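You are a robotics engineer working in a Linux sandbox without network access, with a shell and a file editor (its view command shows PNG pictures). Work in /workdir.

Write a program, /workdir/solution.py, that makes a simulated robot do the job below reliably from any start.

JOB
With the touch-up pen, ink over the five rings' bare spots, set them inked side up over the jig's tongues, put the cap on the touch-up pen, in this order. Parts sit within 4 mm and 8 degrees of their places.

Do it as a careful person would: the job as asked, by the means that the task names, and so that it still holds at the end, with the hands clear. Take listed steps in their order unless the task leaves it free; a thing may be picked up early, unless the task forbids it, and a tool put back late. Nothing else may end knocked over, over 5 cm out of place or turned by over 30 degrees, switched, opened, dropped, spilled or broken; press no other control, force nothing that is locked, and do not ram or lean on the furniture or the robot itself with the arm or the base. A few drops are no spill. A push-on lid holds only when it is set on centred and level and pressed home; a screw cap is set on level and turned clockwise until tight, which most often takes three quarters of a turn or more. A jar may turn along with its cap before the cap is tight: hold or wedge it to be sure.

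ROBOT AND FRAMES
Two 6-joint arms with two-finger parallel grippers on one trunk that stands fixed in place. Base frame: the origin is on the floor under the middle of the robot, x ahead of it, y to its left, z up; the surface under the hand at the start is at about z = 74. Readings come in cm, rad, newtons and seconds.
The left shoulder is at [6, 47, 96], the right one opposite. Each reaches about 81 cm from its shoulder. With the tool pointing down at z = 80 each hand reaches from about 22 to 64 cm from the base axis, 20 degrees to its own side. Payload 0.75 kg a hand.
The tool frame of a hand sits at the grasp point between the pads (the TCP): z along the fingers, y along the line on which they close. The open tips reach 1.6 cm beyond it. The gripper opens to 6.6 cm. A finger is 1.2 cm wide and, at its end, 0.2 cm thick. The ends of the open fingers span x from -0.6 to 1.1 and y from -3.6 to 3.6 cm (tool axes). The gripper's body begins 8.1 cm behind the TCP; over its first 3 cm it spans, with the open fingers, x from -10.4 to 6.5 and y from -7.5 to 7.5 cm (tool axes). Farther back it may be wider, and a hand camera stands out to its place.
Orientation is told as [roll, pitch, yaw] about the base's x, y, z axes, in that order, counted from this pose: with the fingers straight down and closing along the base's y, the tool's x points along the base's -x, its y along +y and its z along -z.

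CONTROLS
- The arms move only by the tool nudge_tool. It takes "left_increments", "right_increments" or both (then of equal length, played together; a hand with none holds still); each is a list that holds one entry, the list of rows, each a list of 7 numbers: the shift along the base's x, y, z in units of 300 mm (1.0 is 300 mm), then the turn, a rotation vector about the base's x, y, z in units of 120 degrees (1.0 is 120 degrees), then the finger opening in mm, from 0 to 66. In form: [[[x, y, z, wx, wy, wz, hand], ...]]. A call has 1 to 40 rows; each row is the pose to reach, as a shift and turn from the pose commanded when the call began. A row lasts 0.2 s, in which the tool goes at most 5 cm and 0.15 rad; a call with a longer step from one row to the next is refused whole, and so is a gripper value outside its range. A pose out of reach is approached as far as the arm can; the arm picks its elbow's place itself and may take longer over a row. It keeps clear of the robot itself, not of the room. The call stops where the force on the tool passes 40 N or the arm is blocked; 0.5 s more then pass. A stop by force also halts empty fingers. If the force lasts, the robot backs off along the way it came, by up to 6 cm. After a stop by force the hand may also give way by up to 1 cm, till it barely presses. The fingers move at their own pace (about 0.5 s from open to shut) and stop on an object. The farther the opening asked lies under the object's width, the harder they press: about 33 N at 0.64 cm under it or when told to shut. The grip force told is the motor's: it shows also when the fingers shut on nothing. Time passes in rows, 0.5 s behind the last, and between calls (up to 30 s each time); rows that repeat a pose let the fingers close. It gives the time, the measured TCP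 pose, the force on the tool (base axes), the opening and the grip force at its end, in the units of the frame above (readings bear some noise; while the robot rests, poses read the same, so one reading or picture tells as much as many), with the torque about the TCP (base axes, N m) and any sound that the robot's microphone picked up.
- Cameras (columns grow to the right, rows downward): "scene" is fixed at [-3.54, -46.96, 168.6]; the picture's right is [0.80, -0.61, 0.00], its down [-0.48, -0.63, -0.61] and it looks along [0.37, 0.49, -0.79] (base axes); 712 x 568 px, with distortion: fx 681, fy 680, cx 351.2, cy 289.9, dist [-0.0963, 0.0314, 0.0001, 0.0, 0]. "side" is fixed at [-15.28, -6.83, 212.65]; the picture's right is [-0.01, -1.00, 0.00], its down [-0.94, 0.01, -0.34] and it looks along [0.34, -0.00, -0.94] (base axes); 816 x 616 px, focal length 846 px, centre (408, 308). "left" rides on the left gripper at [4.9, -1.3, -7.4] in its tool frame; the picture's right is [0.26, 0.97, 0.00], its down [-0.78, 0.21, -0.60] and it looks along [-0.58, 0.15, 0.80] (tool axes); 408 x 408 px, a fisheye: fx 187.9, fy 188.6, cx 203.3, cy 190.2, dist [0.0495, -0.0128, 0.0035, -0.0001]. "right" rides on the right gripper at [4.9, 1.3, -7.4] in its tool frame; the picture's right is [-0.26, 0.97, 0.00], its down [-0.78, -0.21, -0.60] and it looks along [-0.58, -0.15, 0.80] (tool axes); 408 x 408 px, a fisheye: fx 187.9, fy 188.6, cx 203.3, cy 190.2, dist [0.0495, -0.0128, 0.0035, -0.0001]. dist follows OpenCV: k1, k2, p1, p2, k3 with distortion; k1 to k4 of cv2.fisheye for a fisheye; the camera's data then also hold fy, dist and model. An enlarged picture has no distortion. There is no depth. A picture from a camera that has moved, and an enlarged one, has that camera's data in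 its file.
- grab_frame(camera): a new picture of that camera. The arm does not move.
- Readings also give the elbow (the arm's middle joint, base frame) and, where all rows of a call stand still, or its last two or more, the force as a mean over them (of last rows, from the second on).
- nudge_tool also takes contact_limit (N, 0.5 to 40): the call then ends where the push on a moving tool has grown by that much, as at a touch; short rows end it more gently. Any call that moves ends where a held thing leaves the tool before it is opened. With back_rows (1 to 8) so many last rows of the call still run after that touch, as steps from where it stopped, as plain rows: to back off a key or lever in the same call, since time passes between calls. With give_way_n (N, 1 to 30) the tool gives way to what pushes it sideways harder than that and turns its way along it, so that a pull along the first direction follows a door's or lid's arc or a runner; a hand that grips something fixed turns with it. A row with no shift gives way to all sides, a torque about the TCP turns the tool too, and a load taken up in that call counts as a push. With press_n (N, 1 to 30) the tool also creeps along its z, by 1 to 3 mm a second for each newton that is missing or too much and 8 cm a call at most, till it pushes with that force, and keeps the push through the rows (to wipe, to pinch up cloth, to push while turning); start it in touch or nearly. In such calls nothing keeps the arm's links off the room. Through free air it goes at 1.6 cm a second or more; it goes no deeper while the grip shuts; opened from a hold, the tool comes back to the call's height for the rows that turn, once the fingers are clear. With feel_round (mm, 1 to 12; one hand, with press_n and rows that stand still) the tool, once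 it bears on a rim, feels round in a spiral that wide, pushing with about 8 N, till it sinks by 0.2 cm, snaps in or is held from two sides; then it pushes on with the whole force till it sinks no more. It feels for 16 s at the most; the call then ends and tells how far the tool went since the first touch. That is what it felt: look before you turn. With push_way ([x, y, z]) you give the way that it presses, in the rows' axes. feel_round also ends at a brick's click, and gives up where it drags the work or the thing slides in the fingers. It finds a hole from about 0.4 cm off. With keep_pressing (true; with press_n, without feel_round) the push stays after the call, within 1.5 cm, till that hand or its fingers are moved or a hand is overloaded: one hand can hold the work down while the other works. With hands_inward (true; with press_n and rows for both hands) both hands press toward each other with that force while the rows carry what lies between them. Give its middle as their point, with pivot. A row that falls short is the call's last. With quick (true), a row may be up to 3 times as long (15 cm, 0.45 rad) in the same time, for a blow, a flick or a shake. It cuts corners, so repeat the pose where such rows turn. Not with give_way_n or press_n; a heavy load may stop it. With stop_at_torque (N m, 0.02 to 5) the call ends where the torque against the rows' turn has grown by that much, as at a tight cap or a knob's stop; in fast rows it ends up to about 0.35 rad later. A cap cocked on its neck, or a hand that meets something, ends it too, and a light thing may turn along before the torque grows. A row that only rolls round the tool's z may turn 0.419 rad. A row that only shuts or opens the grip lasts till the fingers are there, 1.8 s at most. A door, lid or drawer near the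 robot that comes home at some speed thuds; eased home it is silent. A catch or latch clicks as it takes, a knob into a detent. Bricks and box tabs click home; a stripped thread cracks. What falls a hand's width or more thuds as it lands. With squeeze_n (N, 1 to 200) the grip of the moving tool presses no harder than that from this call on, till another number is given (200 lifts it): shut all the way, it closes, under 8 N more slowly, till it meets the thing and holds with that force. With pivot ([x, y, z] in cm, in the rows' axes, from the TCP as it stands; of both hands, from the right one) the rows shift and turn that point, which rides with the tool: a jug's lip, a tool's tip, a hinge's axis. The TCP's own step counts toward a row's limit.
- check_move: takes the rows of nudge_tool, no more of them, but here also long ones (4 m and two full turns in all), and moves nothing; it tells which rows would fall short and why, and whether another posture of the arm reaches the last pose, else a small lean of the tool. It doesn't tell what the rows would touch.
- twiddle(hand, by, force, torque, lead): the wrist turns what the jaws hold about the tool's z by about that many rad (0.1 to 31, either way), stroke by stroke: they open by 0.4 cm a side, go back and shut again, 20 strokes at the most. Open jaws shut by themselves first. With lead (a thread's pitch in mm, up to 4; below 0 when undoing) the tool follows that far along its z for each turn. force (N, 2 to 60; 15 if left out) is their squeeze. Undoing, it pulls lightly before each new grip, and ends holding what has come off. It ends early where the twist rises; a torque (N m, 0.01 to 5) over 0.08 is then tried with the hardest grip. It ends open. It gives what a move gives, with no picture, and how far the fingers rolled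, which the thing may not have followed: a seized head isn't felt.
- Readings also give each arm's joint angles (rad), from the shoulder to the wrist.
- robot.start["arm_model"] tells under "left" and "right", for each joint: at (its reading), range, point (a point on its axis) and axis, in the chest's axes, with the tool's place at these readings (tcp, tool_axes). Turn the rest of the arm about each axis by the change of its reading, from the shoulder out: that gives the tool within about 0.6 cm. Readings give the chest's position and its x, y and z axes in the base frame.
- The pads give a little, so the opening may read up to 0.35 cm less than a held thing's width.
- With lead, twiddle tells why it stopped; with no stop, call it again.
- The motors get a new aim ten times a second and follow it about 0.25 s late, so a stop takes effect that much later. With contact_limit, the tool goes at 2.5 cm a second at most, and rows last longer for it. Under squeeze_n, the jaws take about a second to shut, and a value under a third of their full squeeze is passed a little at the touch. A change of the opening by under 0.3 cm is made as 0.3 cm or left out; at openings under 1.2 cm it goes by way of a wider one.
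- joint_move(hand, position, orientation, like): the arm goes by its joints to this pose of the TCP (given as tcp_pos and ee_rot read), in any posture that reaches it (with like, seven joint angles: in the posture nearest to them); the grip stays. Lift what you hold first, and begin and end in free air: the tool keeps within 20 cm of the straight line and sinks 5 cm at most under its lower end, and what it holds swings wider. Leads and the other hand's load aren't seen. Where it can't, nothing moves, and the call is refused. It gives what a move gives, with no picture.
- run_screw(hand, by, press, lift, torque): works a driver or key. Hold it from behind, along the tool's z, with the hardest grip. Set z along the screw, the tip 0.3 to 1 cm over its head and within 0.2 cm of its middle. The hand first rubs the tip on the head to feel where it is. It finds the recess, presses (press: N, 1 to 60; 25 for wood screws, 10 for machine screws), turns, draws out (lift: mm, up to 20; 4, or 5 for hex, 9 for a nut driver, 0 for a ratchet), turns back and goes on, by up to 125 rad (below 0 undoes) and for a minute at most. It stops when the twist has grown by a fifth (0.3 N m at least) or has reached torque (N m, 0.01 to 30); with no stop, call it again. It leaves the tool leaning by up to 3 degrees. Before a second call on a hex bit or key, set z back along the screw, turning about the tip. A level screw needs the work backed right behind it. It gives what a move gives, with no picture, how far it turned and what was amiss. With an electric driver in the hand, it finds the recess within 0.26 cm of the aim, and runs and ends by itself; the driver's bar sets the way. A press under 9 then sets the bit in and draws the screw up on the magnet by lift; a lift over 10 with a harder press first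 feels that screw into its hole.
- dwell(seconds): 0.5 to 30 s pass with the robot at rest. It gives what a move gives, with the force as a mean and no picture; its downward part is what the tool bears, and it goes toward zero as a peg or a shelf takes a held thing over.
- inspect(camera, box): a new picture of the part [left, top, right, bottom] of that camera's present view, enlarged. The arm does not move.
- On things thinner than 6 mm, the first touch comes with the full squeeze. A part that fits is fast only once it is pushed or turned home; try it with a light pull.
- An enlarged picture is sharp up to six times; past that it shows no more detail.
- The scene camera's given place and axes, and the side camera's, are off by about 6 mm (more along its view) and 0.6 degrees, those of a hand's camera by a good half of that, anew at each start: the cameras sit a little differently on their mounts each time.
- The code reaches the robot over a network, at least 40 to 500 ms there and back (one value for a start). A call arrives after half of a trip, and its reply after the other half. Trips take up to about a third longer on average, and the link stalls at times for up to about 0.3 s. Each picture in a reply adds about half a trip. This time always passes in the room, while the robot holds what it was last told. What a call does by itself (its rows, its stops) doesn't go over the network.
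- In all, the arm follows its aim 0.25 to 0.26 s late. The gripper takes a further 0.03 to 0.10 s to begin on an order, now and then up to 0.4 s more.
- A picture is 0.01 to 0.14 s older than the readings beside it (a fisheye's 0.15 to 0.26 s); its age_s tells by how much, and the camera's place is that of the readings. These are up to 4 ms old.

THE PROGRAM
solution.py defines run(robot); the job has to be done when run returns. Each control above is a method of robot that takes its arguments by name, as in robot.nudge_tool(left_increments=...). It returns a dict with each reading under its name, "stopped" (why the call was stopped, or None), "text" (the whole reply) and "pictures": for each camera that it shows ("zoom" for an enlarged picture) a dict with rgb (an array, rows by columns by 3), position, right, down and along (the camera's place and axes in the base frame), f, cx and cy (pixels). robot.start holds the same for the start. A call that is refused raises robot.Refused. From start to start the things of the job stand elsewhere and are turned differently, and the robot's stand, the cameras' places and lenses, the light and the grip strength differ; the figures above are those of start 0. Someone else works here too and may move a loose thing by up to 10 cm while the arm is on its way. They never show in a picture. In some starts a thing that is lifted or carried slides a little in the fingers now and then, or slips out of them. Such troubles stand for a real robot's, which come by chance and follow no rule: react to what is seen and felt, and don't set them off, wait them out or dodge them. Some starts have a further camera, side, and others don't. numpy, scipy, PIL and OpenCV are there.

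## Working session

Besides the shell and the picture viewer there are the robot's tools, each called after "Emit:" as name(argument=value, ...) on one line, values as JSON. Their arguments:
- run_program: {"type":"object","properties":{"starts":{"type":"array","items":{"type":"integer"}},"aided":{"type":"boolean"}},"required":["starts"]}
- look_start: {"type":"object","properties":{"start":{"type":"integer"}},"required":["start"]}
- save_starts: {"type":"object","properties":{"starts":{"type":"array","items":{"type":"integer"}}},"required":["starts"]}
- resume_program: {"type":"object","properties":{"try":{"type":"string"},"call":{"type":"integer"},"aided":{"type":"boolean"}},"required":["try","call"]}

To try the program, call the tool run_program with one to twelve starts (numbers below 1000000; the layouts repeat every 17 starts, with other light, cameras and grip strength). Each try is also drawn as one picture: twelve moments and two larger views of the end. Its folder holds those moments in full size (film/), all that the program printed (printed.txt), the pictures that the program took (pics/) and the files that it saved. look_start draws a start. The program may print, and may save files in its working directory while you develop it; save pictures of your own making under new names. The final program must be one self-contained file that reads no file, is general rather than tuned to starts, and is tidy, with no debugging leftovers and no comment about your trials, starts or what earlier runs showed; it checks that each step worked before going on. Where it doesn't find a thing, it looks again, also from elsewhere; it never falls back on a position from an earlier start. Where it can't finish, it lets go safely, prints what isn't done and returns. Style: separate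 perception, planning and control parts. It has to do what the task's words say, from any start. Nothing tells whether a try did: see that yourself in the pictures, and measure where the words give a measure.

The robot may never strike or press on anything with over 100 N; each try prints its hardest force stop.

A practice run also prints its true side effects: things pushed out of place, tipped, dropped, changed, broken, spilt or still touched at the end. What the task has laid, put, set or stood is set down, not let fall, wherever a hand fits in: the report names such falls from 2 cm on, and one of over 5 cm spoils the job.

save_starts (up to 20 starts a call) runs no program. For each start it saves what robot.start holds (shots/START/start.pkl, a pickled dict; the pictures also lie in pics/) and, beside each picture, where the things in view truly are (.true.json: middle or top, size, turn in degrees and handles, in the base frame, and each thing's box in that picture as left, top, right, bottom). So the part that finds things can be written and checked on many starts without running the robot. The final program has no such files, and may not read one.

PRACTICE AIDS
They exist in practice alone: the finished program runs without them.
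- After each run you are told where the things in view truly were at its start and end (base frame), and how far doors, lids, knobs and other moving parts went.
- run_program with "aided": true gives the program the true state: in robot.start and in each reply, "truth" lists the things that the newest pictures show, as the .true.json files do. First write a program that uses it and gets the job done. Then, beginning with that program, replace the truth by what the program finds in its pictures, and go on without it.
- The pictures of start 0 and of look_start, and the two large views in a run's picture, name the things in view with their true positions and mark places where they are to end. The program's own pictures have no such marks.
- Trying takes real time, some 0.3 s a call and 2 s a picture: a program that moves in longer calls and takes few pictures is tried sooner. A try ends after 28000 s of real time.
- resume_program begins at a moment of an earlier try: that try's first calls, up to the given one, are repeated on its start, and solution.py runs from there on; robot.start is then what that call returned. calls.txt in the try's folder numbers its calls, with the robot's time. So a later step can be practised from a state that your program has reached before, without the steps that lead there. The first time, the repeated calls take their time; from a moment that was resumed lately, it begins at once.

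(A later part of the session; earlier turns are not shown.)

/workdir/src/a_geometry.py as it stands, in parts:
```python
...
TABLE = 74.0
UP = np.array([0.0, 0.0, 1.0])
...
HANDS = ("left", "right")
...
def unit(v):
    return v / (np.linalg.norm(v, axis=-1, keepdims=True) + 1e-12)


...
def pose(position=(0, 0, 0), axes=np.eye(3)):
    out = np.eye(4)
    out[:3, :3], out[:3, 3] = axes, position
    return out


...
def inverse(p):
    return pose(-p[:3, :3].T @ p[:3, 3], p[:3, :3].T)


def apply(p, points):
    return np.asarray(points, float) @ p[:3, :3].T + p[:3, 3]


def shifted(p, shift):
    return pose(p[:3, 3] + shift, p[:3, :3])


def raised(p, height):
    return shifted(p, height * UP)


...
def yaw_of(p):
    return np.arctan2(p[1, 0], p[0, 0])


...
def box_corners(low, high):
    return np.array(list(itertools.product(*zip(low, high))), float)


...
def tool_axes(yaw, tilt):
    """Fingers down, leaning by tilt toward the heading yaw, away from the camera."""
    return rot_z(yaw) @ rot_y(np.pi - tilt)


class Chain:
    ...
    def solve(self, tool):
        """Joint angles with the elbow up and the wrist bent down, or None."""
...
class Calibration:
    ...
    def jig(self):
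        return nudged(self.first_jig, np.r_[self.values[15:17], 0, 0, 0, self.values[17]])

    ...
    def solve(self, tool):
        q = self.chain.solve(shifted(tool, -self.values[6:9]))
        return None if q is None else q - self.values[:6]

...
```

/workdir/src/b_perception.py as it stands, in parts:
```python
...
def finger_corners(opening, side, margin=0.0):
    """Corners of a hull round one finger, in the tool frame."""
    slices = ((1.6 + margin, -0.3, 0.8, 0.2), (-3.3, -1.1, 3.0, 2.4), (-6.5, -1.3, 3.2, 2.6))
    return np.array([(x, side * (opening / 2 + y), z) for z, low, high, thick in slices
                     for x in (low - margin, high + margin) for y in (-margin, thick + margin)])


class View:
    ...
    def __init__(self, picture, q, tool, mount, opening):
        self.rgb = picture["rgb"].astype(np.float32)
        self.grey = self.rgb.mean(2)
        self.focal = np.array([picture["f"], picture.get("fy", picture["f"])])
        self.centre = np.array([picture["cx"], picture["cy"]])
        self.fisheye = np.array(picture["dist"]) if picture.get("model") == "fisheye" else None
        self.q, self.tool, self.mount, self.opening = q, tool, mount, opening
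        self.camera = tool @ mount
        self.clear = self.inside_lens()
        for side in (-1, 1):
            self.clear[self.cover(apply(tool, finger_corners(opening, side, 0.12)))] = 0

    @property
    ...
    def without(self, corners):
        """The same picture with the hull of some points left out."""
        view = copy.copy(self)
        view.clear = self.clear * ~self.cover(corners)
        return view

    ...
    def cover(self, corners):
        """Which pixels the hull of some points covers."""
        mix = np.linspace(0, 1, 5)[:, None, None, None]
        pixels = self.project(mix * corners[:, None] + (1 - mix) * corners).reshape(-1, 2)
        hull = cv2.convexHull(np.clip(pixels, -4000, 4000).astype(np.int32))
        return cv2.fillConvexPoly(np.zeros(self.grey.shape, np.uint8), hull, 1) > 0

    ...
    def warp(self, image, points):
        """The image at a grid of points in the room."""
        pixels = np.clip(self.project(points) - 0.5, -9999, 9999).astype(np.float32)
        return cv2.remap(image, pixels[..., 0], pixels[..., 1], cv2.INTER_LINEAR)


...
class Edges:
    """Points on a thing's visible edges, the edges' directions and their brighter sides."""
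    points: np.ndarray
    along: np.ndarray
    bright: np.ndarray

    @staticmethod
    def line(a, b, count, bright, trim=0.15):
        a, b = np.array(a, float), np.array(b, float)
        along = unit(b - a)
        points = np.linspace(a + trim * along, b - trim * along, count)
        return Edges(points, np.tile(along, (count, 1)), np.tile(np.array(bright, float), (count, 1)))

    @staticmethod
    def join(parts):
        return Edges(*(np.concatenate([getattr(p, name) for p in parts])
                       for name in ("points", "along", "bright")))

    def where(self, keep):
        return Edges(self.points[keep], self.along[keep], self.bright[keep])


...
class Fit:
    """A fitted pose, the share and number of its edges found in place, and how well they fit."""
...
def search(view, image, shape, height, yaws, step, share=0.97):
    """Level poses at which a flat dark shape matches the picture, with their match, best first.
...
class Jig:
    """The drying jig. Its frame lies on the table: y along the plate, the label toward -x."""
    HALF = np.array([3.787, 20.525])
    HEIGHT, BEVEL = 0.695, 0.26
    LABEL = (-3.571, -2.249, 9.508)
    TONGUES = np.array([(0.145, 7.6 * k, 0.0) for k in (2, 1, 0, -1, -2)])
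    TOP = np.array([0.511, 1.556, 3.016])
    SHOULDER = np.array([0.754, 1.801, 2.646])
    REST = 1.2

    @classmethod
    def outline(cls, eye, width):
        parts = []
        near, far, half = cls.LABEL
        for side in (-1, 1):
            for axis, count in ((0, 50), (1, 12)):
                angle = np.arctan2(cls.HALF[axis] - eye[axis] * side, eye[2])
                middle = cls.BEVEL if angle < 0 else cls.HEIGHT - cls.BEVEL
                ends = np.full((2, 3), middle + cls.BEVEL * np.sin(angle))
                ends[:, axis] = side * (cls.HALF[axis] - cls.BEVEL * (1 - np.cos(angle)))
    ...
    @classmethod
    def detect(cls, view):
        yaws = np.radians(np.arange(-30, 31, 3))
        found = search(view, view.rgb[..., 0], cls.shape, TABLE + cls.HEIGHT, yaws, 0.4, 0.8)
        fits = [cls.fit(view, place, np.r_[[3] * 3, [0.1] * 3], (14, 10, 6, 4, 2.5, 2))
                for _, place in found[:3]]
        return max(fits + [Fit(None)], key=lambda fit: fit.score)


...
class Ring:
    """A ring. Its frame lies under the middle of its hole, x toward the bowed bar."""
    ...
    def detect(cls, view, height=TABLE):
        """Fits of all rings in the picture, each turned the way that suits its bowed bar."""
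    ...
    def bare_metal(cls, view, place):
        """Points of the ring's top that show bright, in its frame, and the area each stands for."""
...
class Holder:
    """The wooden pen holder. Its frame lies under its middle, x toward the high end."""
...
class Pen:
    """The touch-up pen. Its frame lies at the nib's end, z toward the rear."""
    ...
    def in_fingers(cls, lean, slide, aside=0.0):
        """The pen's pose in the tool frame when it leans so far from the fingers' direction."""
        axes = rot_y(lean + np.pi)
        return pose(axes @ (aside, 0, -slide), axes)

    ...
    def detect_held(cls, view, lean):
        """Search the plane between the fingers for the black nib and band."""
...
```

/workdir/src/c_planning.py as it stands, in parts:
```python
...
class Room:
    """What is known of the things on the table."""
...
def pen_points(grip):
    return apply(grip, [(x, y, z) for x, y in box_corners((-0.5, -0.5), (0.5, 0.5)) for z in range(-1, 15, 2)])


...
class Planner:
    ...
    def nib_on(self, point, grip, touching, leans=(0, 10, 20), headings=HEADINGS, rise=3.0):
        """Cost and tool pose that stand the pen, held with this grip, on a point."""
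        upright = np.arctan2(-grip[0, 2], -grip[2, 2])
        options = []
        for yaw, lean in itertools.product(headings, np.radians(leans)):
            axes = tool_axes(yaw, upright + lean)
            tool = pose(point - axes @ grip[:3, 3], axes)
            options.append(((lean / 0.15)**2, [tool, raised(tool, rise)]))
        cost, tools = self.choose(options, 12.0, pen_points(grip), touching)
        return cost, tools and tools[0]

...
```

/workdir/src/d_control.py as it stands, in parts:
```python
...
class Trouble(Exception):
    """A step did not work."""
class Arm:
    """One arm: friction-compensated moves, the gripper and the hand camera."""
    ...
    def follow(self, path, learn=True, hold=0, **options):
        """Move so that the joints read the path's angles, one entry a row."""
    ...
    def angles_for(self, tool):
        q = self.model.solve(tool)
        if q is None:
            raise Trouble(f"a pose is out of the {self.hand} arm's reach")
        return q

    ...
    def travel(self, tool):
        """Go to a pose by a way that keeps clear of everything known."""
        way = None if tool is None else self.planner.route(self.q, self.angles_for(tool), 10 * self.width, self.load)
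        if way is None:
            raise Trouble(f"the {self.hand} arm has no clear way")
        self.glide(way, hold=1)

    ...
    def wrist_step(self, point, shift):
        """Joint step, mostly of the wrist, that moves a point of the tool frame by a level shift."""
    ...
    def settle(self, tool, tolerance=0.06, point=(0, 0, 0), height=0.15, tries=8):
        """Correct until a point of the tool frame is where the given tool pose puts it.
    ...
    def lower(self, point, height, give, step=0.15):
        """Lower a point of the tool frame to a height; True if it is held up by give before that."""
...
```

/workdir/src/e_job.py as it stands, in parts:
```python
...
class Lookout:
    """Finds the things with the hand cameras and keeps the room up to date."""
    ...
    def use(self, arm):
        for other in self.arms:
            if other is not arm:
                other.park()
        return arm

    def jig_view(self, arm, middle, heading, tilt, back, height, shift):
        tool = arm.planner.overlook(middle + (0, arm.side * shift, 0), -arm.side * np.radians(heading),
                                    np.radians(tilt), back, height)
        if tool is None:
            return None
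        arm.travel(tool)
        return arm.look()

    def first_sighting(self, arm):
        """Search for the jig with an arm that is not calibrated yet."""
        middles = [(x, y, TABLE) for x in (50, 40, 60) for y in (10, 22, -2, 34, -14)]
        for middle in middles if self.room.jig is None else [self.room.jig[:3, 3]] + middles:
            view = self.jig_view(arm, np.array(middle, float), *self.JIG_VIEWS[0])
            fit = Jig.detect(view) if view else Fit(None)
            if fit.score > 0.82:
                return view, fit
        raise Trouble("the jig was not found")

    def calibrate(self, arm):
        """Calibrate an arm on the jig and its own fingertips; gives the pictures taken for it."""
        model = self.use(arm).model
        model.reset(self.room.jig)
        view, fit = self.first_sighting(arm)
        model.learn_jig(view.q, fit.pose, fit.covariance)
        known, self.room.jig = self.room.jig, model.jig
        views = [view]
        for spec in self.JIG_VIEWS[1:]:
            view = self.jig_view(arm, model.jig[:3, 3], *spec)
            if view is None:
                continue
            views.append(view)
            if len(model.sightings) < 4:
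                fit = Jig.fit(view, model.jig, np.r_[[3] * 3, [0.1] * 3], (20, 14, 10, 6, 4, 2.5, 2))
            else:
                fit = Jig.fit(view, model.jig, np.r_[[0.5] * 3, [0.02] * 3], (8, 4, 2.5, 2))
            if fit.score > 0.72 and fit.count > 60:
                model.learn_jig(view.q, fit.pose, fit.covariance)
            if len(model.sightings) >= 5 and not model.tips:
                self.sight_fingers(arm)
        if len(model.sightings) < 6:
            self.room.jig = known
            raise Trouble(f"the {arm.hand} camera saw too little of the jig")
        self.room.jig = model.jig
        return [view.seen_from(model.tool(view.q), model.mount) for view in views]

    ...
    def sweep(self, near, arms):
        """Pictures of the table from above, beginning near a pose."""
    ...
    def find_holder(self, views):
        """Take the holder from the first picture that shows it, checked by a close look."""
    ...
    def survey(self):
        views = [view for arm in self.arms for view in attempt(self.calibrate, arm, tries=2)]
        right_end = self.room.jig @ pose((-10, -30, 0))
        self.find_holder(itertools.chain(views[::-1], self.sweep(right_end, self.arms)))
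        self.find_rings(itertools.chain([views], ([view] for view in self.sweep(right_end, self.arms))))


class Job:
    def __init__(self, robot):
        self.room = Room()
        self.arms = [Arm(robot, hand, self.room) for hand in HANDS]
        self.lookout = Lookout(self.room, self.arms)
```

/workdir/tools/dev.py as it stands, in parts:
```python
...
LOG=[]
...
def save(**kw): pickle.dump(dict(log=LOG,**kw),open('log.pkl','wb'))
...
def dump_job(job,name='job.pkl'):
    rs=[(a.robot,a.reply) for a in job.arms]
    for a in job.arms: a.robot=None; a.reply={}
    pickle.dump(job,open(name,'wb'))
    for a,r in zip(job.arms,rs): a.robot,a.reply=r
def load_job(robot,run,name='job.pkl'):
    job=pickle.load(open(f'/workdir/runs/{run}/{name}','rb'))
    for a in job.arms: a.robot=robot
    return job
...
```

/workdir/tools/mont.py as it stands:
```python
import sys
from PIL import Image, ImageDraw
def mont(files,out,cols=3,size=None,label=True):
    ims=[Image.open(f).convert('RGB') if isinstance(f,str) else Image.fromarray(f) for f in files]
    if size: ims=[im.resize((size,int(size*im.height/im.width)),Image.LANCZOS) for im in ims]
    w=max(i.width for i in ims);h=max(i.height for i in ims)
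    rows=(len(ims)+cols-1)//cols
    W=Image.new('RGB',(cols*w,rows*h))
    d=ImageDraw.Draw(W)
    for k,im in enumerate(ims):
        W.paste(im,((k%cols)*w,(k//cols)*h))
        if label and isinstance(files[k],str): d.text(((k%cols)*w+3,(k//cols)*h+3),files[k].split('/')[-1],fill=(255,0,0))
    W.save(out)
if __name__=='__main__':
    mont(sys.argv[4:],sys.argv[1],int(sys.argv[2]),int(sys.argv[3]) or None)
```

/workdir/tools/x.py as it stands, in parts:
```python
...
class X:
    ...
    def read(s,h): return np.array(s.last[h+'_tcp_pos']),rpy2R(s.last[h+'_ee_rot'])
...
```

View /tmp/m.png

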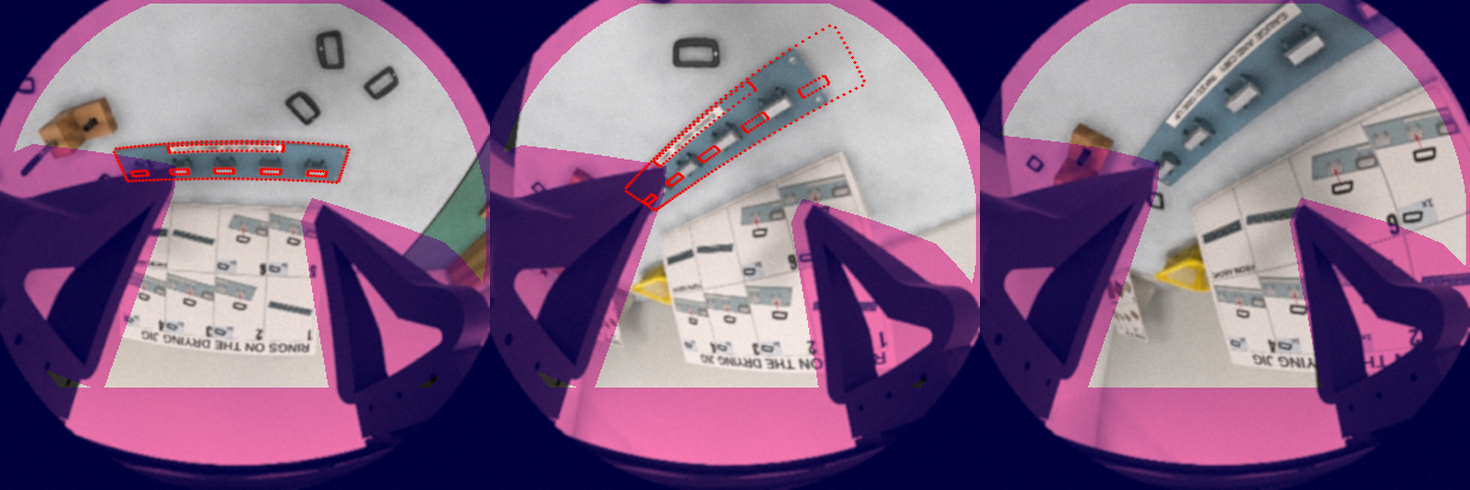

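```bash
cd /workdir; python - <<'E'
s=open('src/b_perception.py').read()
s=s.replace('''            self.clear[self.cover(apply(tool, finger_corners(opening, side, 0.12)))] = 0
''','''            tip, middle, root = apply(tool, finger_corners(opening, side, 0.12)).reshape(3, 4, 3)
            slices = np.r_[np.linspace(tip, middle, 5), [root]]
            for pair in zip(slices, slices[1:]):
                self.clear[self.cover(np.concatenate(pair))] = 0
''')
s=s.replace('''    def detect(cls, view):
        yaws = np.radians(np.arange(-30, 31, 3))
        found = search(view, view.rgb[..., 0], cls.shape, TABLE + cls.HEIGHT, yaws, 0.4, 0.8)
        fits = [cls.fit(view, place, np.r_[[3] * 3, [0.1] * 3], (14, 10, 6, 4, 2.5, 2))
                for _, place in found[:3]]
        return max(fits + [Fit(None)], key=lambda fit: fit.score)
''','''    def detect(cls, view, guesses=()):
        """The best fit from the guesses and the likely places, for a camera that may be degrees off."""
        yaws = np.radians(np.arange(-30, 31, 3))
        found = search(view, view.rgb[..., 0], cls.shape, TABLE + cls.HEIGHT, yaws, 0.4, 0.8)
        fits = [cls.fit(view, place @ pose((0, slide, 0)), np.r_[[3] * 3, [0.1] * 3], (16, 10, 6, 4, 2.5, 2))
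                for place in [*guesses, *(place for _, place in found[:2])] for slide in (0, -3.5, 3.5)]
        return max([Fit(None)] + [fit for fit in fits if fit.count > 100], key=lambda fit: fit.score)
''')
open('src/b_perception.py','w').write(s)
s=open('src/e_job.py').read()
s=s.replace('''        for middle in middles if self.room.jig is None else [self.room.jig[:3, 3]] + middles:
            view = self.jig_view(arm, np.array(middle, float), *self.JIG_VIEWS[0])
            fit = Jig.detect(view) if view else Fit(None)
''','''        if self.room.jig is None:
            guesses, looks = [], [(np.array(middle), self.JIG_VIEWS[0]) for middle in middles]
        else:
            guesses, looks = [self.room.jig], [(self.room.jig[:3, 3], spec) for spec in self.JIG_VIEWS]
        for middle, spec in looks:
            view = self.jig_view(arm, middle, *spec)
            fit = Jig.detect(view, guesses) if view else Fit(None)
''')
s=s.replace('''            if len(model.sightings) < 4:
                fit = Jig.fit(view, model.jig, np.r_[[3] * 3, [0.1] * 3], (20, 14, 10, 6, 4, 2.5, 2))
''','''            if len(model.sightings) < 4:
                fit = Jig.detect(view, [model.jig])
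''').replace("if fit.score > 0.72 and fit.count > 60:","if fit.score > 0.75 and fit.count > 60:")
s=s[:s.index("class Job:")]+'''class PenWork:
    """Taking the pen, inking, capping and putting it back, all with one arm."""

    SLIDE, CAPPED = 8.4, 0.7

    def __init__(self, room, lookout, arm):
        self.room, self.lookout, self.arm = room, lookout, arm
        self.grip = None
        self.capped = False

    def hold(self, grip):
        self.grip, self.arm.load = grip, None if grip is None else pen_points(grip)

    def look(self, points=()):
        """An enlarged picture of some points and the pen's front; brings the grip up to date.

        The picture that it gives leaves the pen out.
        """
        arm = self.arm
        front = apply(arm.tool @ self.grip, box_corners((-0.7, -0.7, -0.3), (0.7, 0.7, 4.2)))
        view = arm.look(np.r_[front, np.reshape(points, (-1, 3))], 3)
        if not self.capped:
            fit = Pen.track(view, self.grip, 0.12)
            if fit.score < 0.55:
                fit = Pen.detect_held(arm.look(apply(arm.tool, box_corners((-2, -1, 2), (9, 1, 9)))), Pen.lean(self.grip))
            if fit.score < 0.55:
                raise Trouble("the pen is not seen in the fingers")
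            self.hold(fit.pose)
        return view.without(apply(view.tool @ self.grip, Pen.CORNERS))

    def sight_holder(self, view):
        """Correct the holder's place by a picture; Trouble if it is no longer there."""
        fit = Holder.fit(view, self.room.holder, 0.6)
        if fit.score < 0.6 or fit.count < 40:
            self.lookout.find_holder(self.lookout.sweep(self.room.holder, [self.arm]))
            raise Trouble("the pen holder had moved")
        self.room.holder = fit.pose

    def take(self, degrees=30):
        """Draw the pen out of the holder, with the fingers at a slant to it."""
        arm, room = self.lookout.use(self.arm), self.room
        grip = Pen.in_fingers(np.radians(degrees), self.SLIDE - self.CAPPED * self.capped)
        foot = Holder.HOLE + self.CAPPED * self.capped * UP
        _, tool = arm.planner.nib_on(apply(room.holder, foot), grip, ("pen", "holder", "table"), (0,), rise=9)
        arm.opening = 44.0
        arm.travel(tool if tool is None else tool @ pose((0, 0, -9)))
        local = inverse(room.holder) @ tool
        self.sight_holder(arm.look(apply(room.holder, 1.1 * Holder.CORNERS)))
        tool = room.holder @ local
        arm.line(tool @ pose((0, 0, -0.5)))
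        arm.settle(tool, 0.1)
        arm.grip(0, 5, squeeze_n=200)
        if not 0.7 < arm.width < 1.6:
            arm.grip(44)
            arm.line(tool @ pose((0, 0, -9)))
            raise Trouble("the fingers did not get the pen")
        room.pen_stands = False
        self.hold(grip)
        arm.line(raised(arm.tool, 8.5), 0.9)
        self.look()


class Job:
    def __init__(self, robot):
        self.room = Room()
        self.arms = [Arm(robot, hand, self.room) for hand in HANDS]
        self.lookout = Lookout(self.room, self.arms)
        self.pen = PenWork(self.room, self.lookout, self.arms[1])
'''
open('src/e_job.py','w').write(s)
s=open('src/b_perception.py').read()
s=s.replace('''    @classmethod
    def track(cls''','''    @staticmethod
    def lean(grip):
        return np.arctan2(-grip[0, 2], -grip[2, 2])

    @classmethod
    def track(cls''')
open('src/b_perception.py','w').write(s)
s=open('src/c_planning.py').read()
s=s.replace("        upright = np.arctan2(-grip[0, 2], -grip[2, 2])\n","").replace("tool_axes(yaw, upright + lean)","tool_axes(yaw, Pen.lean(grip) + lean)")
open('src/c_planning.py','w').write(s)
E
cat > tools/exp.py <<'E'
from dev import *
def run(robot):
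    try: go(robot)
    finally: save(start=robot.start)
def go(robot):
    job=Job(robot); t0=time.time(); job.lookout.survey(); room=job.room; dump_job(job,'survey.pkl')
    print('pics',len(LOG),'real %.0f'%(time.time()-t0),'jig',room.jig[:2,3],'%.1f'%np.degrees(yaw_of(room.jig)),'holder',room.holder[:2,3],'%.0f'%np.degrees(yaw_of(room.holder)),[(len(a.model.sightings),bool(a.model.tips)) for a in job.arms],len(room.rings),'t',job.arms[0].reply['time_s'],job.arms[1].reply['time_s'])
    job.pen.take(); print(job.pen.grip[:3,3],np.degrees(Pen.lean(job.pen.grip)),job.arms[1].width); dump_job(job)
E
```

```text
(no output)
```

Emit:
run_program(starts=[0,4], aided=true)

```text
start 0: the program ran to its end; ended at 149 s after 68 calls; force stops 0; side effects: tu pen is still touched; picture: runs/018_start0/film.png
truly, at the start (base frame, cm): touch-up pen middle [40.3, -33.3, 81.7], turned -101.0 degrees; drying jig middle [43.4, 4.0, 75.5], turned -90.0 degrees; coated ring middle [32.3, 22.8, 74.2], turned -115.0 degrees; coated ring middle [33.2, -17.9, 74.2], turned -4.0 degrees; coated ring middle [33.6, 5.6, 74.2], turned 152.0 degrees; coated ring middle [26.1, -3.3, 74.2], turned -51.0 degrees; coated ring middle [26.0, -19.6, 74.2], turned -13.0 degrees; pen holder middle [41.1, -30.1, 77.3], turned -101.0 degrees; pen cap middle [41.6, -27.2, 76.5], turned -101.0 degrees; ring bundle middle [39.6, -64.0, 76.1], turned -75.0 degrees
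truly, at the end (base frame, cm): touch-up pen middle [40.6, -33.0, 90.5], turned -99.0 degrees; drying jig middle [43.4, 4.0, 75.5], turned -90.0 degrees; coated ring middle [32.3, 22.8, 74.2], turned -115.0 degrees; coated ring middle [33.2, -17.9, 74.2], turned -4.0 degrees; coated ring middle [33.6, 5.6, 74.2], turned 152.0 degrees; coated ring middle [26.1, -3.3, 74.2], turned -51.0 degrees; coated ring middle [26.0, -19.6, 74.2], turned -13.0 degrees; pen holder middle [41.1, -29.8, 77.3], turned -102.0 degrees; pen cap middle [41.7, -27.0, 76.5], turned -102.0 degrees; lot basket middle [69.6, -38.0, 77.5], turned -86.0 degrees; ring bundle middle [39.6, -64.0, 76.1], turned -75.0 degrees; raw slider middle [28.9, 74.5, 76.5], turned -90.0 degrees; raw rectangle ring middle [33.2, 74.5, 76.5], turned -90.0 degrees; raw d-ring middle [37.5, 74.5, 76.6], turned -90.0 degrees; raw rectangle ring middle [41.8, 74.5, 76.5], turned -90.0 degrees; casting holder middle [39.6, 74.5, 74.8], turned -90.0 degrees
truly, parts that move: tray left inner wall turns from 90 (shut) to 0 (open) degrees: 0 at the start, 0 to 0 on the way, 0 at the end; tray left wall top turns from 90 (shut) to 0 (open) degrees: 0 at the start, 0 to 0 on the way, 0 at the end; tray left front ear turns from 90 (shut) to 0 (open) degrees: 0 at the start, 0 to 0 on the way, 0 at the end; tray left outer wall turns from 90 (shut) to 0 (open) degrees: 0 at the start, 0 to 0 on the way, 0 at the end
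pics 28 real 86 jig [43.49  4.23] 0.3 holder [ 41.49 -29.86] -100 [(10, True), (10, True)] 5 t 128.2 118.2
[4.08 0.03 7.24] 29.711386289779238 1.02

start 4: the program ran to its end; ended at 151 s after 67 calls; force stops 0; side effects: tu pen is still touched; picture: runs/018_start4/film.png
truly, at the start (base frame, cm): touch-up pen middle [47.7, -17.9, 81.7], turned -88.0 degrees; drying jig middle [58.3, 9.0, 75.5], turned -90.0 degrees; coated ring middle [39.8, 23.6, 74.2], turned -165.0 degrees; coated ring middle [43.2, 32.1, 74.2], turned -41.0 degrees; coated ring middle [62.2, -17.6, 74.2], turned 123.0 degrees; coated ring middle [48.5, 21.1, 74.2], turned 46.0 degrees; coated ring middle [37.6, -26.3, 74.2], turned -109.0 degrees; pen cap middle [47.6, -11.8, 76.5], turned -88.0 degrees; pen holder middle [47.7, -14.6, 77.3], turned -88.0 degrees
truly, at the end (base frame, cm): touch-up pen middle [47.3, -17.9, 89.9], turned -87.0 degrees; drying jig middle [58.3, 9.0, 75.5], turned -90.0 degrees; coated ring middle [39.8, 23.6, 74.2], turned -165.0 degrees; coated ring middle [43.2, 32.1, 74.2], turned -41.0 degrees; coated ring middle [62.2, -17.6, 74.2], turned 123.0 degrees; coated ring middle [48.5, 21.1, 74.2], turned 46.0 degrees; coated ring middle [37.6, -26.3, 74.2], turned -109.0 degrees; pen holder middle [47.1, -14.8, 77.3], turned -94.0 degrees; pen cap middle [47.3, -12.0, 76.5], turned -94.0 degrees; drying leaflet middle [78.4, 6.6, 87.3], turned -92.0 degrees; lot basket middle [84.6, -33.0, 77.5], turned -86.0 degrees; ring bundle middle [54.7, -59.0, 76.1], turned -75.0 degrees
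truly, parts that move: tray left front ear turns from 90 (shut) to 0 (open) degrees: 0 at the start, 0 to 0 on the way, 0 at the end; tray left inner wall turns from 90 (shut) to 0 (open) degrees: 0 at the start, 0 to 0 on the way, 0 at the end
pics 28 real 86 jig [60.49 10.78] 1.3 holder [ 50.37 -13.07] -86 [(10, True), (10, True)] 5 t 131.2 119.0
[ 4.28 -0.09  7.15] 28.692465374739673 1.01
```

```bash
cd /workdir; cat > tools/exp.py <<'E'
from dev import *
from mont import mont
IMS=[]
def crop(v,ring,nib=None):
    g=np.stack(np.meshgrid(np.linspace(-.6,.6,150),np.linspace(.6,-.6,150),[0]),-1)[:,:,0]+ring.spot
    im=np.clip(v.warp(v.rgb,apply(ring.pose,g))*1.3,0,255).astype(np.uint8)
    if nib is not None:
        l=apply(inverse(ring.pose),nib)-ring.spot; cv2.circle(im,(int(75+l[0]*125),int(75-l[1]*125)),2,(255,0,0),-1)
    IMS.append(im)
def run(robot):
    try: go(robot)
    finally:
        save(start=robot.start)
        if IMS: mont(IMS,'m.png',8)
def go(robot):
    job=load_job(robot,'018_start0'); room=job.room; pen=job.pen; arm=pen.arm
    for n,ring in enumerate(room.rings[:4]):
        def see():
            v=pen.look(apply(ring.pose,Ring.CORNERS)); f=Ring.fit(v,ring.pose,.3)
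            if f.score>.6: ring.pose=f.pose
            pts,a=Ring.bare_metal(v,ring.pose); pts=pts[np.linalg.norm(pts-ring.spot,axis=1)<.45]
            nib=apply(v.tool@pen.grip,Pen.NIB)-Pen.BALL*UP; crop(v,ring,nib)
            print('  %.2f area %.1f'%(f.score,100*a*len(pts)),'nib-spot',10*(nib-apply(ring.pose,ring.spot)),'grip',pen.grip[:3,3],'F',arm.force)
            return pts
        _,tool=arm.planner.nib_on(apply(ring.pose,ring.spot),pen.grip,('table',ring)); print(n,arm.model.solve(tool))
        arm.travel(raised(tool,2.5)); pts=see(); ring.spot=pts.mean(0)
        for rep in range(2):
            nib=apply(pen.grip,Pen.NIB); head=unit(arm.tool[:3,2]*(1,1,0)); side=np.cross(UP,head)
            P=apply(ring.pose,pts); c=P.mean(0); a=(P-c)@head; b=(P-c)@side
            start=c+head*(a.min()+.03)
            def goal(h): return shifted(arm.tool,start+(h+Pen.BALL)*UP-apply(arm.tool,nib))
            if rep==0: arm.line(goal(.7))
            ok=arm.settle(goal(.4),.05,nib); 
            hit=arm.lower(nib,c[2]+Pen.BALL-.25,.1,.12); print('  ',ok,hit); see()
            here=apply(arm.tool,nib); path=[]; q0=arm.q; low=0
            lines=np.arange(a.min()+.03,a.max()+.05,.08 if n%2 else .12)
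            for k,al in enumerate(lines):
                for be in (b.min()-.1,b.max()+.1)[::(-1)**k]:
                    sh=c+head*al+side*be-here; q=q0+arm.wrist_step(nib,sh)
                    low=max(low,apply(arm.model.tool(q),nib)[2]-here[2])
                    path.append(q+arm.angles_for(raised(arm.tool,-low))-q0); path.append(path[-1])
            arm.follow(path,learn=False); see()
            arm.line(shifted(arm.tool,1.2*UP)); pts=see()
            if not len(pts): break
        while len(IMS)%8: IMS.append(IMS[-1]*0)
        arm.line(raised(arm.tool,2))
E
```

```text
(no output)
```

Emit:
resume_program(try="018_start0", call=68, aided=true)

```text
start 0: the program ran to its end; ended at 277 s after 127 calls; force stops 0; side effects: tu pen is still touched; picture: runs/019_start0/film.png
truly, at the start (base frame, cm): touch-up pen middle [40.3, -33.3, 81.7], turned -101.0 degrees; drying jig middle [43.4, 4.0, 75.5], turned -90.0 degrees; coated ring middle [32.3, 22.8, 74.2], turned -115.0 degrees; coated ring middle [33.2, -17.9, 74.2], turned -4.0 degrees; coated ring middle [33.6, 5.6, 74.2], turned 152.0 degrees; coated ring middle [26.1, -3.3, 74.2], turned -51.0 degrees; coated ring middle [26.0, -19.6, 74.2], turned -13.0 degrees; pen holder middle [41.1, -30.1, 77.3], turned -101.0 degrees; pen cap middle [41.6, -27.2, 76.5], turned -101.0 degrees; ring bundle middle [39.6, -64.0, 76.1], turned -75.0 degrees
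truly, at the end (base frame, cm): touch-up pen middle [33.1, 7.4, 84.8], turned -109.0 degrees; drying jig middle [43.4, 4.0, 75.5], turned -90.0 degrees; coated ring middle [32.3, 22.8, 74.2], turned -115.0 degrees; coated ring middle [33.2, -17.9, 74.2], turned -4.0 degrees; coated ring middle [33.6, 5.9, 74.2], turned 150.0 degrees; coated ring middle [26.1, -3.2, 74.2], turned -51.0 degrees; coated ring middle [25.6, -19.5, 74.2], turned -12.0 degrees; drying leaflet middle [65.4, 16.3, 87.3], turned -97.0 degrees; raw slider middle [28.9, 74.5, 76.5], turned -90.0 degrees; raw rectangle ring middle [33.2, 74.5, 76.5], turned -90.0 degrees; raw d-ring middle [37.5, 74.5, 76.6], turned -90.0 degrees; pen cap middle [41.7, -27.0, 76.5], turned -102.0 degrees; raw rectangle ring middle [41.8, 74.5, 76.5], turned -90.0 degrees; casting holder middle [39.6, 74.5, 74.8], turned -90.0 degrees; raw slider middle [46.1, 74.5, 76.5], turned -90.0 degrees; pen holder middle [41.1, -29.8, 77.3], turned -102.0 degrees
truly, parts that move: tray left inner wall turns from 90 (shut) to 0 (open) degrees: 0 at the start, 0 to 0 on the way, 0 at the end; tray left wall top turns from 90 (shut) to 0 (open) degrees: 0 at the start, 0 to 0 on the way, 0 at the end; tray left front ear turns from 90 (shut) to 0 (open) degrees: 0 at the start, 0 to 0 on the way, 0 at the end; tray left outer wall turns from 90 (shut) to 0 (open) degrees: 0 at the start, 0 to 0 on the way, 0 at the end
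 nib-spot [ 1.26 -2.14  2.08] grip [4.07 0.03 7.11] F [-0.2 -1.   1.4]
  0.95 area 7.8 nib-spot [-5.39 -3.73  2.08] grip [4.08 0.03 7.14] F [-1.1 -0.4  0.2]
  0.97 area 7.7 nib-spot [-3.24 -1.67 13.06] grip [4.07 0.02 7.13] F [-1.2  0.5 -2.3]
   True True
  0.96 area 2.9 nib-spot [ 3.01 -0.59 -0.16] grip [4.08 0.03 7.09] F [-1.2 -3.   7.1]
  0.64 area 7.7 nib-spot [3.13 1.67 1.19] grip [4.09 0.02 7.04] F [-0.8 -1.2  4.9]
  0.63 area 7.6 nib-spot [ 1.42 -0.27 11.34] grip [4.09 0.02 7.02] F [ 0.7  1.3 -2.8]
1 [ 0.64  0.28  2.18  0.84  0.61 -1.74]
  0.97 area 7.4 nib-spot [ 1.77 -1.82 23.12] grip [4.09 0.02 7.07] F [1.5 0.3 2.4]
   True True
  0.96 area 0.0 nib-spot [ 0.18 -2.71  1.59] grip [4.1  0.02 7.05] F [-0.5 -0.2  1.3]
  0.97 area 0.0 nib-spot [ 0.52 -0.02  0.29] grip [4.1  0.01 7.04] F [0.  0.8 1.1]
  0.98 area 1.3 nib-spot [-2.76 -1.22  9.65] grip [4.1  0.02 7.07] F [-0.4 -0.7 -2.5]
   False True
  0.97 area 1.2 nib-spot [2.75 1.91 3.38] grip [4.1  0.02 7.06] F [-0.4 -0.5  1.6]
  0.97 area 1.1 nib-spot [2.49 1.54 2.38] grip [4.1  0.02 7.04] F [0. 0. 1.]
  0.98 area 1.3 nib-spot [ 0.6   0.16 11.96] grip [4.09 0.02 7.07] F [-0.4 -0.3 -2. ]
2 [ 0.96  0.43  1.9   0.68  0.54 -1.29]
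  1.00 area 7.3 nib-spot [ 1.46 -0.72 22.8 ] grip [4.1  0.04 7.05] F [-1.2 -2.   0.2]
   True True
  0.92 area 2.3 nib-spot [ 1.64 -0.33  0.77] grip [4.1  0.03 7.  ] F [-0.8 -2.3  0.9]
  0.94 area 4.8 nib-spot [-0.55  4.01  1.95] grip [4.09 0.04 6.98] F [-0.6 -1.   1.1]
  0.98 area 6.3 nib-spot [-1.79  2.57 11.19] grip [4.1  0.05 6.98] F [ 0.6  0.3 -2.9]
   False True
  0.94 area 0.4 nib-spot [ 0.77 -2.03  2.25] grip [4.1  0.04 6.96] F [-0.8 -0.5  1.3]
  0.98 area 4.1 nib-spot [-2.17  1.61  2.19] grip [4.1  0.03 6.96] F [-0.4 -2.2  0.1]
  0.98 area 5.3 nib-spot [-4.76  1.49 12.26] grip [4.09 0.04 6.97] F [ 0.3  0.4 -2.3]
3 [ 1.11  0.76  1.29 -0.09  0.61  0.11]
  1.00 area 7.1 nib-spot [ 3.26 -0.26 24.05] grip [4.09 0.03 7.06] F [-2.1 -4.2 -0.4]
   False True
  1.00 area 7.0 nib-spot [-0.96  0.33  6.69] grip [4.08 0.02 7.12] F [-1.2 -2.2  1.3]
  0.99 area 6.6 nib-spot [-4.7   2.58  4.14] grip [4.1  0.02 7.15] F [-0.1 -0.2  0.2]
  1.00 area 6.9 nib-spot [-5.07  2.51 16.82] grip [4.09 0.02 7.16] F [ 0.4 -0.4 -2.5]
   True True
  0.98 area 0.4 nib-spot [-0.16 -2.69 -0.71] grip [4.1  0.02 7.14] F [-2.1 -2.2  2.2]
  0.98 area 0.0 nib-spot [ 0.71  0.22 -0.95] grip [4.12 0.01 7.16] F [-0.6 -3.1  4. ]
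  1.00 area 0.0 nib-spot [-2.2   1.54 10.96] grip [4.09 0.01 7.18] F [ 1.   0.2 -2.9]
```

```bash
cd /workdir; ls; ls src tools; wc -l src/*.py; cat src/a_geometry.py
```

```text
pics
runs
shots
solution.py
src
start0
tools
src:
__pycache__
a_geometry.py
b_perception.py
c_planning.py
d_control.py
e_job.py

tools:
__pycache__
ba.py
bajig.py
baring.py
dev.py
ef.py
exp.py
exp_fric.py
fitjig.py
kin.py
mont.py
sweep.py
x.py
  221 src/a_geometry.py
  555 src/b_perception.py
  299 src/c_planning.py
  220 src/d_control.py
  229 src/e_job.py
 1524 total
"""Ink five rings, set them over the drying jig's tongues, cap the pen.

Lengths are in cm and angles in rad; poses are 4 x 4 matrices. The parts below are
geometry, perception, planning, control and the job itself.
"""
import copy
import itertools
from dataclasses import dataclass, field

import cv2
import numpy as np
from scipy.ndimage import gaussian_filter1d, map_coordinates
from scipy.optimize import least_squares, linear_sum_assignment
from scipy.spatial.transform import Rotation

# ======================================================================================
# Geometry
# ======================================================================================

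TABLE = 74.0
UP = np.array([0.0, 0.0, 1.0])
JOINTS = [0, 1, 3, 4, 5, 6]
LEVERS = np.array([60, 60, 45, 28, 28, 26])
HANDS = ("left", "right")
WORK_AREA = np.array([(17.0, -56.0), (76.0, 62.0)])


def unit(v):
    return v / (np.linalg.norm(v, axis=-1, keepdims=True) + 1e-12)


def wrap(angle):
    return (angle + np.pi) % (2 * np.pi) - np.pi


def rot_y(a):
    c, s = np.cos(a), np.sin(a)
    return np.array([[c, 0, s], [0, 1, 0], [-s, 0, c]])


def rot_z(a):
    c, s = np.cos(a), np.sin(a)
    return np.array([[c, -s, 0], [s, c, 0], [0, 0, 1]])


def turn(vector):
    return cv2.Rodrigues(np.array(vector, float))[0]


def turn_vector(matrix):
    return Rotation.from_matrix(matrix).as_rotvec()


def pose(position=(0, 0, 0), axes=np.eye(3)):
    out = np.eye(4)
    out[:3, :3], out[:3, 3] = axes, position
    return out


def flat_pose(x, y, yaw, z=TABLE):
    return pose((x, y, z), rot_z(yaw))


def inverse(p):
    return pose(-p[:3, :3].T @ p[:3, 3], p[:3, :3].T)


def apply(p, points):
    return np.asarray(points, float) @ p[:3, :3].T + p[:3, 3]


def shifted(p, shift):
    return pose(p[:3, 3] + shift, p[:3, :3])


def raised(p, height):
    return shifted(p, height * UP)


def nudged(p, step):
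    """The pose shifted by step[:3] and turned about its own origin by step[3:]."""
    return pose(p[:3, 3] + step[:3], turn(step[3:]) @ p[:3, :3])


def difference(a, b):
    """The step for which nudged(b, step) is a."""
    return np.r_[a[:3, 3] - b[:3, 3], turn_vector(a[:3, :3] @ b[:3, :3].T)]


def yaw_of(p):
    return np.arctan2(p[1, 0], p[0, 0])


def distance(a, b):
    """Level distance between two poses."""
    return np.linalg.norm(a[:2, 3] - b[:2, 3])


def box_corners(low, high):
    return np.array(list(itertools.product(*zip(low, high))), float)


def in_work_area(point):
    return bool(np.all((point[:2] > WORK_AREA[0]) & (point[:2] < WORK_AREA[1])))


def tool_axes(yaw, tilt):
    """Fingers down, leaning by tilt toward the heading yaw, away from the camera."""
    return rot_z(yaw) @ rot_y(np.pi - tilt)


class Chain:
    """Kinematics of one arm, as its motors read it."""

    def __init__(self, model, chest):
        points = np.array(model["point"], float)[JOINTS] + chest
        mirror = np.sign(model["axis"][0][2])
        self.signs = np.array([mirror, 1, 1, mirror, 1, mirror])
        at = self.angles(model["at"])
        upper = points[2] - points[1]
        self.limits = np.sort(np.array(model["range"])[JOINTS] * self.signs[:, None])
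        self.shoulder = points[1]
        self.upper = np.linalg.norm(upper)
        self.fore = np.linalg.norm(points[4] - points[2])
        self.hand = np.linalg.norm(np.array(model["tcp"]) + chest - points[4])
        self.bend = np.arctan2((rot_z(-at[0]) @ upper)[0], upper[2]) - at[1]

    def angles(self, readings):
        return np.array(readings, float)[JOINTS] * self.signs

    def links(self, q):
        """Elbow, wrist and tool pose."""
        waist = rot_z(q[0])
        fore = waist @ rot_y(q[1] + q[2])
        axes = fore @ rot_z(q[3]) @ rot_y(q[4]) @ rot_z(q[5])
        elbow = self.shoulder + self.upper * (waist @ rot_y(q[1] + self.bend))[:, 2]
        wrist = elbow + self.fore * fore[:, 2]
        return elbow, wrist, pose(wrist + self.hand * axes[:, 2], axes)

    def forward(self, q):
        return self.links(q)[2]

    def solve(self, tool):
        """Joint angles with the elbow up and the wrist bent down, or None."""
        reach = tool[:3, 3] - self.hand * tool[:3, 2] - self.shoulder
        span = np.linalg.norm(reach)
        cosine = (span**2 - self.upper**2 - self.fore**2) / (2 * self.upper * self.fore)
        if abs(cosine) >= 1:
            return None
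        fold = np.arccos(cosine)
        waist = np.arctan2(reach[1], reach[0])
        lead = np.arctan2(self.fore * np.sin(fold), self.upper + self.fore * cosine)
        upper = np.arccos(reach[2] / span) - lead
        m = (rot_z(waist) @ rot_y(upper + fold)).T @ tool[:3, :3]
        return np.array([waist, upper - self.bend, fold + self.bend,
                         np.arctan2(m[1, 2], m[0, 2]), np.arccos(np.clip(m[2, 2], -1, 1)),
                         np.arctan2(m[2, 1], -m[2, 0])])


class Calibration:
    """Where the tool and its camera truly are at given joint readings.

    The unknowns are the joints' zero errors, the shoulder's place, the camera's mount and the
    place of the jig. They are fitted to sightings of the jig, which is screwed down.
    """

    SPREAD = np.r_[0.025, 0.01, 0.01, [0.06] * 3, [1.2] * 3, [0.4] * 3, [0.006] * 3, 20, 20, 1]
    NOISE = np.diag(np.r_[0.05, 0.05, 0.06, 0.003, 0.003, 0.002] ** 2)

    def __init__(self, chain, mount):
        self.chain, self.given_mount = chain, mount
        self.reset(None)

    def reset(self, jig):
        """Start afresh; a given jig stays where it is and so ties this arm to the other."""
        self.sightings, self.tips = [], None
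        self.first_jig = jig
        self.spread = self.SPREAD * np.r_[[1] * 15, [1 if jig is None else 1e-4] * 3]
        self.adopt(np.zeros(18))

    def adopt(self, values):
        self.values = values
        self.mount = nudged(self.given_mount, values[9:15])

    @property
    def jig(self):
        return nudged(self.first_jig, np.r_[self.values[15:17], 0, 0, 0, self.values[17]])

    def tool(self, q):
        return shifted(self.chain.forward(q + self.values[:6]), self.values[6:9])

    def camera(self, q):
        return self.tool(q) @ self.mount

    def solve(self, tool):
        q = self.chain.solve(shifted(tool, -self.values[6:9]))
        return None if q is None else q - self.values[:6]

    def learn_jig(self, q, seen, covariance):
        """Add a sighting of the jig, made with the present values."""
        if self.first_jig is None:
            self.first_jig = flat_pose(*seen[:2, 3], yaw_of(seen))
        weight = np.linalg.inv(np.linalg.cholesky(covariance + self.NOISE))
        self.sightings.append((q, inverse(self.camera(q)) @ seen, weight))
        self.refit()

    def learn_tips(self, point, seen):
        """Add where a point of the tool frame was seen, in that frame, with the present values."""
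        self.tips = point, apply(inverse(self.mount), seen)
        self.refit()

    def refit(self):
        def residuals(values):
            self.adopt(values)
            parts = [w @ difference(self.camera(q) @ local, self.jig) for q, local, w in self.sightings]
            if self.tips:
                parts.append((apply(self.mount, self.tips[1]) - self.tips[0]) / 0.01)
            return np.concatenate(parts + [values / self.spread])

        self.adopt(least_squares(residuals, self.values, x_scale=self.spread, loss="soft_l1",
                                 f_scale=2.0, max_nfev=20, ftol=1e-4).x)
```

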